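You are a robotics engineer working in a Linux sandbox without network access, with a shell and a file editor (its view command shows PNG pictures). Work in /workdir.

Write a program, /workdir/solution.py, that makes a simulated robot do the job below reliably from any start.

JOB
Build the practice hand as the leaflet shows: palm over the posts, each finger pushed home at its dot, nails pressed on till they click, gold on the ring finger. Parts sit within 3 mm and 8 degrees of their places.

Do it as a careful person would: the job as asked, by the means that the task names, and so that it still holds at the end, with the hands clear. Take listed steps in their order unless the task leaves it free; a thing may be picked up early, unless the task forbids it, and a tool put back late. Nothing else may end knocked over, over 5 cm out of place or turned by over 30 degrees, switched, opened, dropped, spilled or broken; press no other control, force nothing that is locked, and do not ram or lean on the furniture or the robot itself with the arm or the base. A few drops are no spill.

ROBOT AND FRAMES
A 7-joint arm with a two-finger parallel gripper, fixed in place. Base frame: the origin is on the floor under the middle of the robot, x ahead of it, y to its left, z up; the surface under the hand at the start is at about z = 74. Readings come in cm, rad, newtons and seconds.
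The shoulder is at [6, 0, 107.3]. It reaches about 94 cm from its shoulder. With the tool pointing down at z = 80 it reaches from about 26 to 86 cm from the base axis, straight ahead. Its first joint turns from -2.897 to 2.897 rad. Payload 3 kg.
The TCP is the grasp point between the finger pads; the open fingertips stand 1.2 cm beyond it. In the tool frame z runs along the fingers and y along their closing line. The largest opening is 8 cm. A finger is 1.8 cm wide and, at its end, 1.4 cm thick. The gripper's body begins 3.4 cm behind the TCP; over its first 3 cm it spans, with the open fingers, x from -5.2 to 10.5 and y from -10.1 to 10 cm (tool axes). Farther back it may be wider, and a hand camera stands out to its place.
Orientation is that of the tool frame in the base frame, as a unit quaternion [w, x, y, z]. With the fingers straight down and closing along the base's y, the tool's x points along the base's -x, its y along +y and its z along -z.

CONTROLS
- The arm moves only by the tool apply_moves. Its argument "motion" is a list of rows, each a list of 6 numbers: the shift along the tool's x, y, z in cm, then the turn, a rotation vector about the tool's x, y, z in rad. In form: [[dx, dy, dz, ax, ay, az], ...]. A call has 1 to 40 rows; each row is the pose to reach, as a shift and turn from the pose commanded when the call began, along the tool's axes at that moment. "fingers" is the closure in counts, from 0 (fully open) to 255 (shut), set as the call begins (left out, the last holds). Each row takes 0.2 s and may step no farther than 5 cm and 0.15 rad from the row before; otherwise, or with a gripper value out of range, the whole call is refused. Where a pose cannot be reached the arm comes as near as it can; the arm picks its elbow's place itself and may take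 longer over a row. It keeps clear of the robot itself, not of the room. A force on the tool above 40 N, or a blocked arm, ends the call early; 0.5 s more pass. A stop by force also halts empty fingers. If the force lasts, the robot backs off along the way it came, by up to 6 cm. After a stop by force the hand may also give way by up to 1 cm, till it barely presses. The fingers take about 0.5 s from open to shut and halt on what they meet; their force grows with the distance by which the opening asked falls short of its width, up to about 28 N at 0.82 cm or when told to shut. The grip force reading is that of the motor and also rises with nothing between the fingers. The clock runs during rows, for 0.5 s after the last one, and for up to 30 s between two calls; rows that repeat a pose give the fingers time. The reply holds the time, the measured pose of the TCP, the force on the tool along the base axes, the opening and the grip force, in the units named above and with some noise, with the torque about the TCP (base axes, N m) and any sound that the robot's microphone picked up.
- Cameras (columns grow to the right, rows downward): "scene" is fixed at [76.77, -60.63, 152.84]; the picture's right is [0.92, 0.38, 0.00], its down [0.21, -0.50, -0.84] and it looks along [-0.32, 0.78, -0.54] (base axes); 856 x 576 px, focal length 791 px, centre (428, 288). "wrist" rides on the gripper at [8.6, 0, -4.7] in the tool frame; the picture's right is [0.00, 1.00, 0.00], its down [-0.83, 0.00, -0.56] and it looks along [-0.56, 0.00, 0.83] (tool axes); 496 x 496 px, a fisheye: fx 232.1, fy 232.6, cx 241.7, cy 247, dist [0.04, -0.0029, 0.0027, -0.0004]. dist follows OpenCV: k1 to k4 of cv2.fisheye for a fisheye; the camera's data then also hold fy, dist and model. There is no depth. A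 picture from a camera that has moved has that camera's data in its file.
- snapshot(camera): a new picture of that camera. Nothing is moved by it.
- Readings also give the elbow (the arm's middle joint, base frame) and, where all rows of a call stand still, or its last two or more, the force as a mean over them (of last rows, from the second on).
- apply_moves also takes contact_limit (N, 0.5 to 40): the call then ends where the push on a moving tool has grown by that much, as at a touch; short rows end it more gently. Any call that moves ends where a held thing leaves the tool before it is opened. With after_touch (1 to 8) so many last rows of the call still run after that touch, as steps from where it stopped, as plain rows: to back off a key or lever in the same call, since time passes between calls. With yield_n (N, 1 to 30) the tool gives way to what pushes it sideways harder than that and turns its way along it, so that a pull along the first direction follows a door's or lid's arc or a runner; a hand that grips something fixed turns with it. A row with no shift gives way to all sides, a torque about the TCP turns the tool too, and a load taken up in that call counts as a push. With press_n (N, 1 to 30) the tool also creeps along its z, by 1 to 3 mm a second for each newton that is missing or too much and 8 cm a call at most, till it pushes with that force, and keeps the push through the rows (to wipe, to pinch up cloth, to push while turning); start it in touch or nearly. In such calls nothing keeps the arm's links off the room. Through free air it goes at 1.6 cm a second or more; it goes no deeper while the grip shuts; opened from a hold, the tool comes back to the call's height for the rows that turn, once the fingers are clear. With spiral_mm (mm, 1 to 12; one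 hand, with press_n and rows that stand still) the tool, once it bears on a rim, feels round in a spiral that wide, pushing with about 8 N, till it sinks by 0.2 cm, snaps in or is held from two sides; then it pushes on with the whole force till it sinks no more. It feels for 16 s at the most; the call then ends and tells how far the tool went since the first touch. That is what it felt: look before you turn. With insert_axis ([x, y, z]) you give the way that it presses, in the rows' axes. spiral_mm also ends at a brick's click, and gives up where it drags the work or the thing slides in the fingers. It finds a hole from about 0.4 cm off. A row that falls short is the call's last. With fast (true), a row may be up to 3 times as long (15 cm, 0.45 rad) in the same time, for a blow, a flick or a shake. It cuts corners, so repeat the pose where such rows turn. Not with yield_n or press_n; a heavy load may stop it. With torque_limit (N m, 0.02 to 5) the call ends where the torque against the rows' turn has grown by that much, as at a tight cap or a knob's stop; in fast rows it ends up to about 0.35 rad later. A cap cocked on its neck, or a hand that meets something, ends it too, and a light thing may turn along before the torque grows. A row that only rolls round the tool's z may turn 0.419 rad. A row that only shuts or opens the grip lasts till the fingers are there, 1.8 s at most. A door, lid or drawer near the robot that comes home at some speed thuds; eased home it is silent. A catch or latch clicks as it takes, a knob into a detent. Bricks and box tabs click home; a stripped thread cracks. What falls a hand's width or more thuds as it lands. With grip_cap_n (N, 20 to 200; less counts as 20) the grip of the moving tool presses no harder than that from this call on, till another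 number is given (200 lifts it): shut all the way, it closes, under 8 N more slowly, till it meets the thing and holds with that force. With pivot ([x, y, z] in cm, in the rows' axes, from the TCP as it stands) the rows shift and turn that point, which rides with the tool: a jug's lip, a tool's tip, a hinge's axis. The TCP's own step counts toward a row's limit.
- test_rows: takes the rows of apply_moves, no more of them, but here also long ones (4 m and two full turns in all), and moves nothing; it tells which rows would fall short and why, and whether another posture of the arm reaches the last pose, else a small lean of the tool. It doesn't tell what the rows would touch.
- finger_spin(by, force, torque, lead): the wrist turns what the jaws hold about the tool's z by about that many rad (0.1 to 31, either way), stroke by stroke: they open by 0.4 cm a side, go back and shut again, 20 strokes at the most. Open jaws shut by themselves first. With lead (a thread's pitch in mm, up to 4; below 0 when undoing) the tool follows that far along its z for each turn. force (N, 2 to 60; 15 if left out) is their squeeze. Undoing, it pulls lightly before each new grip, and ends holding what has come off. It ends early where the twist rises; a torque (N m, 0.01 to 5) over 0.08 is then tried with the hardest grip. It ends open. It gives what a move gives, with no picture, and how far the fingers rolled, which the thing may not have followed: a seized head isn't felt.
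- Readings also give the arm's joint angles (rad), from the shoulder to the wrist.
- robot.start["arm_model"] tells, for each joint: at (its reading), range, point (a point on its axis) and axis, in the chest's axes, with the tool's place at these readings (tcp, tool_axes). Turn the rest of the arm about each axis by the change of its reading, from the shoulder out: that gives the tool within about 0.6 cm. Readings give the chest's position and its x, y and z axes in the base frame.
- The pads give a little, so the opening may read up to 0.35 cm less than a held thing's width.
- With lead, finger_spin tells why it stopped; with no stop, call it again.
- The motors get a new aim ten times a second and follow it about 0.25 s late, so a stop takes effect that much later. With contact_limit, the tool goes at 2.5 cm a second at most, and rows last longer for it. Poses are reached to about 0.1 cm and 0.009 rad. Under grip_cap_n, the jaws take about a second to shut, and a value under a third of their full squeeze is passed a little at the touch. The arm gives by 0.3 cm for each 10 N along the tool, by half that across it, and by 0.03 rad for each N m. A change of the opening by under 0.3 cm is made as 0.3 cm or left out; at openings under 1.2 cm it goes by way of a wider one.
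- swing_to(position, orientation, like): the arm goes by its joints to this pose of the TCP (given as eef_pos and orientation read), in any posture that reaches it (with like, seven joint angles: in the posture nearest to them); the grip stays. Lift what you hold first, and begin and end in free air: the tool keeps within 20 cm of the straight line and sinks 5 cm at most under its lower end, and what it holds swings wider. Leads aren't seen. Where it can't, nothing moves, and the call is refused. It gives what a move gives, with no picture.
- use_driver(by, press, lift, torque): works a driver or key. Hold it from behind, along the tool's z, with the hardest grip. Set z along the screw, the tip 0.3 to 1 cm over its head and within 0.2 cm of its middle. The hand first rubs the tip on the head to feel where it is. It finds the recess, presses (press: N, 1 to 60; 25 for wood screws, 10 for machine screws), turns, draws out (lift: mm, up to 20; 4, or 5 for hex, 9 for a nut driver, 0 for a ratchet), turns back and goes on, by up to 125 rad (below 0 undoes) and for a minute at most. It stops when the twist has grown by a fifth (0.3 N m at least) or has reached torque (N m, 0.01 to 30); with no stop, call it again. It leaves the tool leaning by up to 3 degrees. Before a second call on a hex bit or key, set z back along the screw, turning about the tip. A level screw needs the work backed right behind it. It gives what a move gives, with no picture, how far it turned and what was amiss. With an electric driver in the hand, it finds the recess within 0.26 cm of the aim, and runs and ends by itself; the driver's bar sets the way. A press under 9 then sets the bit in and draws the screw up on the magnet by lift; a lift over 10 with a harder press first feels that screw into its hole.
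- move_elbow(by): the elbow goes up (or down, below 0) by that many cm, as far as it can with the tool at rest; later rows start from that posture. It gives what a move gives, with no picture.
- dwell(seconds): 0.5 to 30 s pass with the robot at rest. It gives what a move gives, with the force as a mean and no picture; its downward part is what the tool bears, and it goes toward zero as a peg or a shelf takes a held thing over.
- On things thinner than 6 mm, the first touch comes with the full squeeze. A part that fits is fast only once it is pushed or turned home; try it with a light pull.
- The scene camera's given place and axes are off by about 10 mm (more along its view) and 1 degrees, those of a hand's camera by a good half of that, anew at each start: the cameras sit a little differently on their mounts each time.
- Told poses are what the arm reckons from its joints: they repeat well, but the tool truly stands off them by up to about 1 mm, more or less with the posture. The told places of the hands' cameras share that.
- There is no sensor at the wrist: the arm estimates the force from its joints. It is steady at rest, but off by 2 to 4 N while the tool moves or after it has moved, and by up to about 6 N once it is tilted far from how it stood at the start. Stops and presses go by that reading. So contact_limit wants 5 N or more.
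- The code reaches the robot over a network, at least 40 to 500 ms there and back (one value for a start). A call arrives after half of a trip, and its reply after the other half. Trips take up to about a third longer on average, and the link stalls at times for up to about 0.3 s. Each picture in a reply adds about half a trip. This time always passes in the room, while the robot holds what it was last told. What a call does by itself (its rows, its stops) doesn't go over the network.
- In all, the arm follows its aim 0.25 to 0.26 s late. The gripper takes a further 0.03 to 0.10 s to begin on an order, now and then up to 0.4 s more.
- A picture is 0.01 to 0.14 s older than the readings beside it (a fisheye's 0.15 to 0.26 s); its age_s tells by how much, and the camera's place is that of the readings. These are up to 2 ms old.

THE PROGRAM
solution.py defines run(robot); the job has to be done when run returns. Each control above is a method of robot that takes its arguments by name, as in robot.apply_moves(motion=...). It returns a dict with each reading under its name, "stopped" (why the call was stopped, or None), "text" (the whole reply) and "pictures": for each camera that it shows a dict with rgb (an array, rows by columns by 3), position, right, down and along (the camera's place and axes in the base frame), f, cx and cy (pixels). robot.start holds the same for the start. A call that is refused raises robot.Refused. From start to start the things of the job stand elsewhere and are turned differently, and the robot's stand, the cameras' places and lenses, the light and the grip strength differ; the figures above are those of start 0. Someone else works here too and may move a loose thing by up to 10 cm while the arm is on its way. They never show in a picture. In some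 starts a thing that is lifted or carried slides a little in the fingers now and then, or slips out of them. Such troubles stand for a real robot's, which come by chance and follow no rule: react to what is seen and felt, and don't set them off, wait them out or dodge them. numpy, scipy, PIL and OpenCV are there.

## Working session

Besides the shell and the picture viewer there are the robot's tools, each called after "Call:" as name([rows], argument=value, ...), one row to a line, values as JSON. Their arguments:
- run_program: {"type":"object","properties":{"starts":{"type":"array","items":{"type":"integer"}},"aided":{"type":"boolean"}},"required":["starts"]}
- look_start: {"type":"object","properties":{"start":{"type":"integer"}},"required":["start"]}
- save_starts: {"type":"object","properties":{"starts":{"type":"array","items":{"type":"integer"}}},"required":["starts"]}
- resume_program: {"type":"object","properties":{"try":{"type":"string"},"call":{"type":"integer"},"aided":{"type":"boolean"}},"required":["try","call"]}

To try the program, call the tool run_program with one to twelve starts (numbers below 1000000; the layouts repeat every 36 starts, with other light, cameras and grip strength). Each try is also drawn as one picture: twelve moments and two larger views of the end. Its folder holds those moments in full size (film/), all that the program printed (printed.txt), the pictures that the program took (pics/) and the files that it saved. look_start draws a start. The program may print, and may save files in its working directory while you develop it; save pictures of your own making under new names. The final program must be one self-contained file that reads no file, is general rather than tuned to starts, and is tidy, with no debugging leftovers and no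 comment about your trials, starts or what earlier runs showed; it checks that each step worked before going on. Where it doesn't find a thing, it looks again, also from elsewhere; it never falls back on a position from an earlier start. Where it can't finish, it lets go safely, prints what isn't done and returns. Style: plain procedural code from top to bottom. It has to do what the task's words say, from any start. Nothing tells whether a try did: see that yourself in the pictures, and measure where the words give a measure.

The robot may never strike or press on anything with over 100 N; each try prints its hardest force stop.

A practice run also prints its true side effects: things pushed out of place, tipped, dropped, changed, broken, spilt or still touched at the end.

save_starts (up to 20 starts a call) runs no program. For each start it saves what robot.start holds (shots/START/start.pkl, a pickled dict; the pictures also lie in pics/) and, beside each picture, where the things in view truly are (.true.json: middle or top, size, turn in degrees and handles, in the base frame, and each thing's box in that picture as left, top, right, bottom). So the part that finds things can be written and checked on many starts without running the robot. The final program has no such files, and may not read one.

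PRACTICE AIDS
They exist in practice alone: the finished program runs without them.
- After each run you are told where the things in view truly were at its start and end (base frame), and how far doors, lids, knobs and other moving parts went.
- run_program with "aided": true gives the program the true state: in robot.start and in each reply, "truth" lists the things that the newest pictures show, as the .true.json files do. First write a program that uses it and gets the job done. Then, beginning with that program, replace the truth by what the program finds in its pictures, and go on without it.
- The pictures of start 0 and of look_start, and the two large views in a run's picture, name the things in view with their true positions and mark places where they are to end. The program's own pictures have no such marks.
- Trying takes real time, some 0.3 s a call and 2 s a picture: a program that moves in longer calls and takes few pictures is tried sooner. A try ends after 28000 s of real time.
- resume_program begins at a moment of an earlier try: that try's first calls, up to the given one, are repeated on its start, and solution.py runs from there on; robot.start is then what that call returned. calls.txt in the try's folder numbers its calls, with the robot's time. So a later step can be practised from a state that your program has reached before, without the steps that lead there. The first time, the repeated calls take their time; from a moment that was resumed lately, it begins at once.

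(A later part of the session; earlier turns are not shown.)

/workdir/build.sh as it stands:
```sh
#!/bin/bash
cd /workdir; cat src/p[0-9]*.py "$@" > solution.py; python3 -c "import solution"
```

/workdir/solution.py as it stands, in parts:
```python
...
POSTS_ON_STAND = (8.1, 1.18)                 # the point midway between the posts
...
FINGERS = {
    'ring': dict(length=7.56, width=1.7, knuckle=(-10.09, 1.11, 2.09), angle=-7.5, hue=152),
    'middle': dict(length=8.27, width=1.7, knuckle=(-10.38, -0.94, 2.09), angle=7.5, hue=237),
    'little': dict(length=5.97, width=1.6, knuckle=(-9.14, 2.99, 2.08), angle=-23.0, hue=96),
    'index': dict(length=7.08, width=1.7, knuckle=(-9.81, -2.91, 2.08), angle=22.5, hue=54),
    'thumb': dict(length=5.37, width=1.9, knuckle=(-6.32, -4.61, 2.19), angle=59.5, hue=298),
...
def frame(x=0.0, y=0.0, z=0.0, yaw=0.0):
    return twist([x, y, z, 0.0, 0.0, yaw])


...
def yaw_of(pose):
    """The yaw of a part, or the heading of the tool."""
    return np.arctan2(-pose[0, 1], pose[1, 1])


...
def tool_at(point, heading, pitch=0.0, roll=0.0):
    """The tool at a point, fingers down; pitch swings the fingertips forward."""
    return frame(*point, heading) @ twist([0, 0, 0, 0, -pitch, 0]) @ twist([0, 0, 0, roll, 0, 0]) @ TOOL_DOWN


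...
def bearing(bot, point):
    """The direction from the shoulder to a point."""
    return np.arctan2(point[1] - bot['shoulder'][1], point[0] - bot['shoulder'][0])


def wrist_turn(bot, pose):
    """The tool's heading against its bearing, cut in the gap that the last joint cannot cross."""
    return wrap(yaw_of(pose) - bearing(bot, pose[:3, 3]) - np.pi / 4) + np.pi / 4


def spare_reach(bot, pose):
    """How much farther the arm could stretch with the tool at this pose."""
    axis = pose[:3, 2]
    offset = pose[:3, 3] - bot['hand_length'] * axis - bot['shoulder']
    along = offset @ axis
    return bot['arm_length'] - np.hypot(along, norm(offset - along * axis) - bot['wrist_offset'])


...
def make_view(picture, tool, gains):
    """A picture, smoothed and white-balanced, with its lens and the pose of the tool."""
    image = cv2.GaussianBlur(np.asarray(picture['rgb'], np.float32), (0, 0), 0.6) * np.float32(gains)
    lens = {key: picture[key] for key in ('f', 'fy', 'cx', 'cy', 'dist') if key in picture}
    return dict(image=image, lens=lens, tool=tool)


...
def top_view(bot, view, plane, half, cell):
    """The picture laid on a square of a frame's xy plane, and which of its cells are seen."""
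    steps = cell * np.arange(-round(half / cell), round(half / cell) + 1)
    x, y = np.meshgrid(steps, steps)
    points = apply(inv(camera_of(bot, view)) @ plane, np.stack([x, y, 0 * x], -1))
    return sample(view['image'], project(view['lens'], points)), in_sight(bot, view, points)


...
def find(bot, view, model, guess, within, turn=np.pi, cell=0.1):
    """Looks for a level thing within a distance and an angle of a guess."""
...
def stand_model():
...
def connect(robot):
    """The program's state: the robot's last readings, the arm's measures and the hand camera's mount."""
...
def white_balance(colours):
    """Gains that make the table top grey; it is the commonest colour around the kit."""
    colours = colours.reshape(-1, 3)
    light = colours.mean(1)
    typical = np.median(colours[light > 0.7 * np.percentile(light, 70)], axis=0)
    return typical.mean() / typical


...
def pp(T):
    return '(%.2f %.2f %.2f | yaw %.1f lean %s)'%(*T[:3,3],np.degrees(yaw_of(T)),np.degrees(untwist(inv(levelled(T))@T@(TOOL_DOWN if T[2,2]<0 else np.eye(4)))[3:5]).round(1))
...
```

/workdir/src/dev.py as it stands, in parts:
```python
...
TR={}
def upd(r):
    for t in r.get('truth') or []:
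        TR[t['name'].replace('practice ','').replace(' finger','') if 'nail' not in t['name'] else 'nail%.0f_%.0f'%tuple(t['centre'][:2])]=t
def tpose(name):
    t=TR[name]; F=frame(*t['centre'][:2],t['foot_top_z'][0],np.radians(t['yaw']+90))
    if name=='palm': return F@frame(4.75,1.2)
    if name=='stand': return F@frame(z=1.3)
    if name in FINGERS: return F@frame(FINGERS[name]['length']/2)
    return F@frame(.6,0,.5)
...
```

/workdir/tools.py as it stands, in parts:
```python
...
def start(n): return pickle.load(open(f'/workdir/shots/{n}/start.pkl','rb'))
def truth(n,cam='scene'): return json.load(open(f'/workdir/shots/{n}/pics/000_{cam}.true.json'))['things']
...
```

View /workdir/runs/011_start24/film.png

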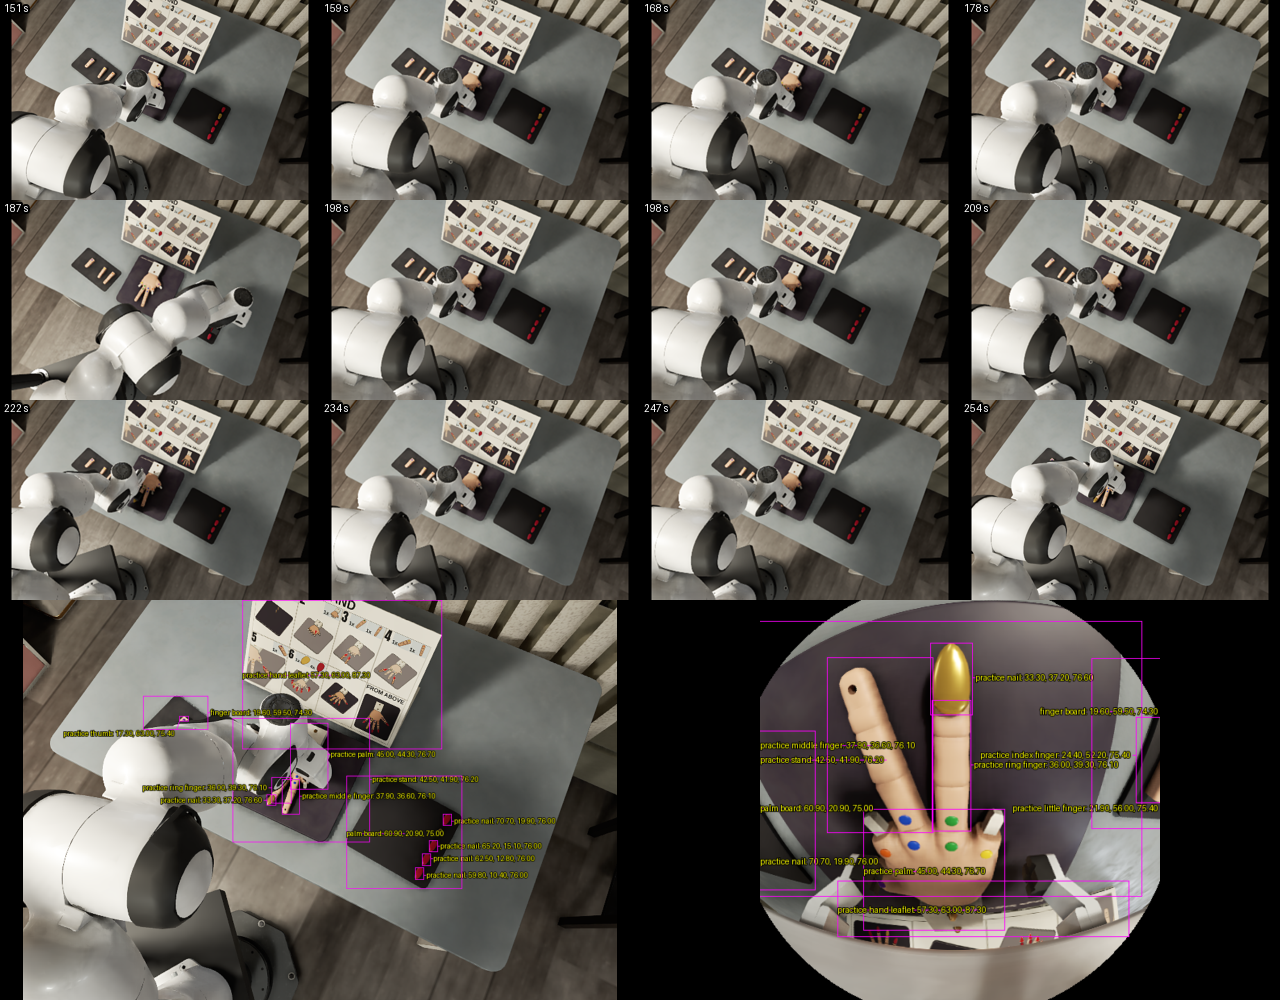

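```bash
cd /workdir && ./build.sh src/dev.py && cat > t10.py <<'E'
from tools import *
from solution import *
import solution as S
for n in range(36):
    s=start(n)
    class R: start=s
    bot=connect(R); TR.clear()
    for c in ('scene','wrist'): upd(dict(truth=truth(n,c)))
    def need(F,pt,rev):
        for p in range(0,50,1):
            T=F@tool_at(pt,np.pi*rev,np.radians(-p if rev else p))
            if spare_reach(bot,T)>0.8: break
        return '%2d/%4.0f'%(p,np.degrees(wrist_turn(bot,T)))
    out='%2d '%n
    if 'stand' in TR:
        st=tpose('stand'); out+=' posts '+need(st@frame(*POSTS_ON_STAND),(0,0,6.5),0)[:2]+' '+need(st@frame(*POSTS_ON_STAND),(0,0,2.3),0)
    if 'palm' in TR: out+=' palm '+need(tpose('palm'),(0,0,2.3),0)+' '+need(tpose('palm'),(0,0,2.3),1)
    for f in ('ring','thumb','index'):
        if f in TR: out+=' %s '%f[0]+need(tpose(f),(-FINGERS[f]['length']/2,0,1.55),0)+(' '+need(tpose(f),(-FINGERS[f]['length']/2,0,1.55),1) if f!='thumb' else '')
    N=sorted([k for k in TR if 'nail' in k],key=lambda k:-norm(np.array(TR[k]['centre'][:2])-[6,0]))
    if N: out+=' nails(%d) '%len(N)+need(tpose(N[0]),(0,0,1.1),0)+' '+need(tpose(N[0]),(0,0,1.1),1)
    if 'stand' in TR and 'hand leaflet' in TR:
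        l=TR['hand leaflet']; L=inv(st)@frame(*l['centre'][:2],74,np.radians(l['yaw']+90))@frame(-19.3/2); out+=' leaf %.1f %.1f %.0f'%(L[0,3],L[1,3],np.degrees(yaw_of(L)))
    print(out)
E
python3 t10.py
```

```text
 0  posts  0  0/ -17 palm  0/-129  0/  51 r  0/ -36  0/ 144 t  0/ -40 i  0/ -28  0/ 152 nails(5)  0/  37  0/ 217
 1  posts  0  0/  -7 palm  0/  18  0/ 198 r  0/ -16  0/ 164 t  0/ -19 i  0/  14  0/ 194 nails(5) 25/  25 25/ 205
 2  posts  0  0/  -2 palm 14/   2 14/ 182 r  1/ -26  1/ 154 t  0/ -31 i  0/ -24  0/ 156 nails(5) 31/  10 31/ 190
 3  posts  0  0/  -0 palm  0/-104  0/  76 r  0/ -28  0/ 152 t  0/ -32 i  0/  57  0/-123 nails(5)  0/  22  0/ 202
 4  posts  0  0/  -4 palm  0/  34  0/ 214 r  0/ -28  0/ 152 t  0/ -31 i  0/  80  0/-100 nails(5)  0/  41  0/ 221
 5  posts  0  0/ -13 palm  0/ -13  0/ 167 r 11/ -38 11/ 142 t  0/ -42 i  0/ -32  0/ 148 nails(5)  0/  -4  0/ 176
 6  posts  0  0/  -2 palm  0/  23  0/ 203 r  0/ -34  0/ 146 t  0/ -38 i  0/ -26  0/ 154 nails(5)  0/  31  0/ 211 leaf 21.1 3.4 -17
 7  posts  0  0/  -2 palm  0/  16  0/ 196 r  0/ -36  0/ 144 t  0/ -40 i  0/ -29  0/ 151 nails(5)  0/  23  0/ 203
 8  posts  0  0/  -8 palm  0/  15  0/ 195 r  0/  -8  0/ 172 t  0/ -11 i  0/ 152  0/ -28 nails(5)  0/  23  0/ 203
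 9  posts  0  0/   3 palm  0/  20  0/ 200 r  0/ -23  0/ 157 t  0/ -26 i  0/ -14  0/ 166 nails(5) 16/  26 16/ 206
10  posts  0  0/  -8 palm  0/  16  0/ 196 r  0/ -36  0/ 144 t  0/ -40 i  0/ -29  0/ 151 nails(5)  0/  25  0/ 205
11  posts  0  0/  -8 palm  0/ 209  0/  29 r 19/ -33 19/ 147 t  8/ -38 i  0/   3  0/ 183 nails(5)  0/  13  0/ 193 leaf 15.4 5.1 -1
12  posts  0  0/  -4 palm  0/  23  0/ 203 r  6/ -33  6/ 147 t  0/ -37 i  0/ 123  0/ -57 nails(5)  0/  30  0/ 210
13  posts  0  0/ -18 palm  0/ 155  0/ -25 r  3/ -50  3/ 130 t  0/ -55 i  0/ -38  0/ 142 nails(5)  0/  12  0/ 192
14  posts  0  0/  -6 palm  0/ 197  0/  17 r  0/ -41  0/ 139 t  0/ -45 i  0/ 149  0/ -31 nails(5)  0/  27  0/ 207
15  posts  0  0/  -3 palm  0/  14  0/ 194 r  0/ -62  0/ 118 t  0/ -67 i  0/ 153  0/ -27 nails(5)  0/  23  0/ 203
16  posts  0  0/  -5 palm  0/  36  0/ 216 r 14/ -35 14/ 145 t  3/ -40 i  0/ 147  0/ -33 nails(5) 18/  41 18/ 221
17  posts  0  0/  -3 palm  0/  26  0/ 206 r  0/ -59  0/ 121 t  0/ -64 i  0/ -32  0/ 148 nails(5)  0/  34  0/ 214
18  posts  0  0/ -13 palm  0/   9  0/ 189 r 11/ -31 11/ 149 t  2/ -36 i  0/ -25  0/ 155 nails(5)  8/  16  8/ 196
19  posts  0  0/  -5 palm  0/  10  0/ 190 r  3/ -28  3/ 152 t  0/ -32 i  0/ 168  0/ -12 nails(5)  0/  18  0/ 198
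20  posts  0  0/ -18 palm  0/  -0  0/ 180 r 29/ -43 29/ 137 t 11/ -48 i  0/ 180  0/   0 nails(5)  0/  10  0/ 190
21  posts  0  0/ -12 palm  0/ 179  0/  -1 r 12/ -25 12/ 155 t  5/ -29 i  0/  70  0/-110 nails(5)  0/  16  0/ 196
22  posts  0  0/ -10 palm  0/   8  0/ 188 r  0/ -22  0/ 158 t  0/ -25 i  0/ 183  0/   3 nails(5)  0/  17  0/ 197
23  posts  0  0/ -15 palm  0/ 193  0/  13 r 13/ -32 13/ 148 t  4/ -36 i  0/ -19  0/ 161 nails(5)  0/  16  0/ 196
24  posts  0  0/  -4 palm  0/  15  0/ 195 r  0/ -46  0/ 134 t  0/ -51 i  0/ -40  0/ 140 nails(5)  0/  24  0/ 204 leaf 16.3 4.3 -2
25  posts  0  0/  -5 palm  0/  27  0/ 207 r  0/  -7  0/ 173 t  0/ -10 i  0/  27  0/ 207 nails(5) 39/  33 39/ 213
26  posts  0  0/   5 palm  0/ 219  0/  39 r  0/ -49  0/ 131 t  0/ -54 i  0/ -55  0/ 125 nails(5)  0/  25  0/ 205
27  posts  0  0/  -6 palm  0/ 204  0/  24 r  0/ -23  0/ 157 t  0/ -26 i  0/ -13  0/ 167 nails(5)  0/  31  0/ 211 leaf 18.8 8.8 -3
28  posts  0  0/  -2 palm  0/ 192  0/  12 r  0/ -32  0/ 148 t  0/ -36 i  0/ -24  0/ 156 nails(5)  0/  23  0/ 203 leaf 17.9 1.6 -0
29  posts  0  0/   7 palm  7/  15  7/ 195 r  0/ -36  0/ 144 t  0/ -41 i  0/ -30  0/ 150 nails(5) 35/  21 35/ 201
30  posts  0  0/ -12 palm  0/  14  0/ 194 r  0/ -50  0/ 130 t  0/ -55 i  0/ -46  0/ 134 nails(5)  0/  22  0/ 202
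31  posts  0  0/ -16 palm  0/  13  0/ 193 r  2/ -47  2/ 133 t  0/ -52 i  0/ -42  0/ 138 nails(5)  0/  21  0/ 201
32  posts  0  0/   8 palm  0/  31  0/ 211 r  0/ -42  0/ 138 t  0/ -45 i  0/  13  0/ 193 nails(5)  0/  37  0/ 217
33  posts  0  0/ -11 palm  0/   9  0/ 189 r 36/ -47 36/ 133 t 13/ -52 i  0/  64  0/-116 nails(5)  4/  17  4/ 197
34  posts  0  0/ -17 palm  0/ 173  0/  -7 r  0/ -28  0/ 152 t  0/ -33 i  0/ 173  0/  -7 nails(5)  0/  13  0/ 193
35  posts  0  0/ -12 palm  0/  34  0/ 214 r 14/ -53 14/ 127 t  0/ -58 i  0/ -49  0/ 131 nails(5)  0/  40  0/ 220
```

```bash
cd /workdir && cat > t11.py <<'E'
from tools import *
from solution import *
import time
M=stand_model(); ims=[]
for n in range(36):
    s=start(n)
    class R: start=s
    bot=connect(R); TR.clear()
    for c in ('scene','wrist'): upd(dict(truth=truth(n,c)))
    p=s['pictures']['wrist']; v=make_view(p,bot['tool'],np.ones(3)); v['opening']=8
    b=bearing(bot,bot['tool'][:3,3]); g=frame(6+55*np.cos(b),55*np.sin(b),75.3,b)
    c,seen=top_view(bot,v,g,40,.5); gains=white_balance(c[seen]); v=make_view(p,bot['tool'],gains); v['opening']=8
    t=time.time(); f,sc=find(bot,v,M,g,45,.7,.5); st=tpose('stand')
    print(n,s['eef_pos'],'b %.0f sb %.0f'%(np.degrees(b),np.degrees(bearing(bot,st[:3,3]))),gains.round(2),round(sc,2),pp(inv(st)@f),round(time.time()-t,2))
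E
python3 t11.py
```

```text
0 [24.8, 30.92, 101.66] b 59 sb 56 [0.97 1.01 1.02] 0.87 (-1.26 0.68 0.00 | yaw 0.7 lean [0. 0.]) 0.06
1 [37.2, 34.84, 108.19] b 48 sb 44 [0.9  1.01 1.1 ] 0.83 (-0.68 0.43 0.00 | yaw -0.9 lean [0. 0.]) 0.06
2 [37.42, 38.37, 100.69] b 51 sb -1 [0.9  1.02 1.1 ] 0.47 (-37.54 81.50 0.00 | yaw 92.8 lean [0. 0.]) 0.05
3 [44.29, 9.23, 100.45] b 14 sb 44 [0.93 0.99 1.1 ] 0.85 (0.43 0.51 0.00 | yaw 0.6 lean [0. 0.]) 0.05
4 [47.72, 10.26, 102.1] b 14 sb 49 [0.89 1.   1.13] 0.56 (-0.73 -0.98 0.00 | yaw 0.9 lean [0. 0.]) 0.05
5 [-7.51, 49.37, 108.47] b 105 sb 57 [1.   0.99 1.01] 0.39 (-6.34 2.43 0.00 | yaw 86.4 lean [0. 0.]) 0.05
6 [28.13, 39.3, 101.79] b 61 sb 50 [1.04 0.99 0.97] 0.75 (-0.65 -0.99 0.00 | yaw -1.4 lean [0. 0.]) 0.06
7 [9.73, 43.88, 104.15] b 85 sb 48 [1.05 1.   0.96] 0.73 (-1.19 -0.76 0.00 | yaw 2.0 lean [0. 0.]) 0.05
8 [48.6, 12.25, 103.13] b 16 sb 53 [1.   0.99 1.01] 0.52 (-0.07 -0.08 0.00 | yaw -0.9 lean [0. 0.]) 0.05
9 [43.1, 9.11, 105.97] b 14 sb 43 [0.96 0.98 1.07] 0.84 (-0.67 -0.64 0.00 | yaw -1.1 lean [0. 0.]) 0.05
10 [39.79, 8.54, 104.71] b 14 sb 51 [0.97 0.98 1.05] 0.76 (-0.53 -1.29 0.00 | yaw -1.7 lean [0. 0.]) 0.05
11 [26.02, 48.68, 101.73] b 68 sb 53 [1.01 0.98 1.  ] 0.79 (0.09 -0.13 0.00 | yaw -1.4 lean [0. 0.]) 0.05
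12 [22.83, 46.6, 100.98] b 70 sb 48 [0.99 0.99 1.02] 0.76 (-0.61 1.14 0.00 | yaw 2.1 lean [0. 0.]) 0.05
13 [44.48, 18.66, 100.67] b 26 sb 65 [0.95 0.98 1.08] 0.42 (0.44 -0.37 0.00 | yaw 0.9 lean [0. 0.]) 0.05
14 [19.35, 37.89, 104.13] b 71 sb 54 [1.09 0.98 0.94] 0.77 (-0.71 -0.03 0.00 | yaw -2.5 lean [0. 0.]) 0.05
15 [17.04, 48.18, 107.22] b 77 sb 52 [0.99 1.   1.02] 0.7 (-0.07 0.70 0.00 | yaw 3.0 lean [0. 0.]) 0.05
16 [37.13, 30.42, 108.94] b 44 sb 49 [0.94 1.   1.07] 0.77 (-1.01 -0.92 0.00 | yaw 0.3 lean [0. 0.]) 0.05
17 [45.67, 10.46, 104.79] b 15 sb 53 [1.   0.98 1.02] 0.6 (0.09 -0.50 0.00 | yaw -0.1 lean [0. 0.]) 0.05
18 [19.16, 39.07, 106.19] b 71 sb 53 [0.95 1.01 1.05] 0.84 (0.14 0.71 0.00 | yaw -0.7 lean [0. 0.]) 0.05
19 [43.63, 20.4, 106.15] b 28 sb 51 [0.96 1.   1.05] 0.83 (0.02 0.57 0.00 | yaw -1.5 lean [0. 0.]) 0.05
20 [34.13, 34.49, 106.32] b 51 sb 61 [0.91 1.01 1.1 ] 0.83 (-0.28 0.70 0.00 | yaw 0.8 lean [0. 0.]) 0.05
21 [40.09, 26.58, 110.41] b 38 sb 57 [0.97 0.99 1.04] 0.85 (-0.23 -0.18 0.00 | yaw 2.0 lean [0. 0.]) 0.05
22 [38.65, 29.44, 101.6] b 42 sb 55 [0.98 1.   1.02] 0.86 (0.01 -0.34 0.00 | yaw -2.0 lean [0. 0.]) 0.05
23 [15.57, 50.03, 100.5] b 79 sb 63 [1.03 1.   0.97] 0.85 (0.21 0.74 0.00 | yaw 0.1 lean [0. 0.]) 0.05
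24 [31.4, 46.35, 107.86] b 61 sb 49 [0.93 0.99 1.09] 0.84 (-0.36 0.08 0.00 | yaw -0.8 lean [0. 0.]) 0.05
25 [11.56, 38.42, 103.44] b 82 sb 43 [0.95 0.99 1.06] 0.73 (-1.01 0.03 0.00 | yaw 3.7 lean [0. 0.]) 0.06
26 [54.49, 0.27, 110.61] b 0 sb 43 [0.99 0.98 1.03] 0.5 (0.45 -0.77 0.00 | yaw -9.6 lean [0. 0.]) 0.05
27 [42.94, 22.55, 102.32] b 31 sb 6 [0.94 1.   1.07] 0.84 (-0.17 -0.67 0.00 | yaw -0.7 lean [0. 0.]) 0.05
28 [37.88, 41.22, 104.51] b 52 sb 49 [0.95 0.99 1.07] 0.86 (-0.21 0.29 0.00 | yaw -2.7 lean [0. 0.]) 0.05
29 [0.89, 49.83, 107.6] b 96 sb 43 [0.96 0.99 1.07] 0.26 (-2.23 14.09 0.00 | yaw 11.8 lean [0. 0.]) 0.05
30 [41.78, 15.26, 105.88] b 23 sb 15 [0.96 0.98 1.07] 0.87 (0.25 -0.39 0.00 | yaw 0.0 lean [0. 0.]) 0.05
31 [44.93, 30.38, 110.19] b 38 sb 58 [1.06 0.99 0.96] 0.8 (0.13 -0.14 0.00 | yaw 1.0 lean [0. 0.]) 0.05
32 [38.82, 12.81, 110.67] b 21 sb 44 [0.97 1.   1.04] 0.86 (0.22 0.37 0.00 | yaw -0.6 lean [0. 0.]) 0.05
33 [40.38, 32.29, 102.5] b 43 sb 12 [0.91 1.02 1.09] 0.46 (0.17 -0.69 0.00 | yaw 2.1 lean [0. 0.]) 0.05
34 [35.96, 33.58, 102.46] b 48 sb 59 [0.96 1.   1.04] 0.81 (-0.33 -0.71 0.00 | yaw -0.8 lean [0. 0.]) 0.05
35 [25.48, 41.29, 104.15] b 65 sb 57 [1.   0.99 1.01] 0.85 (-0.72 -0.13 0.00 | yaw -0.3 lean [0. 0.]) 0.05
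```

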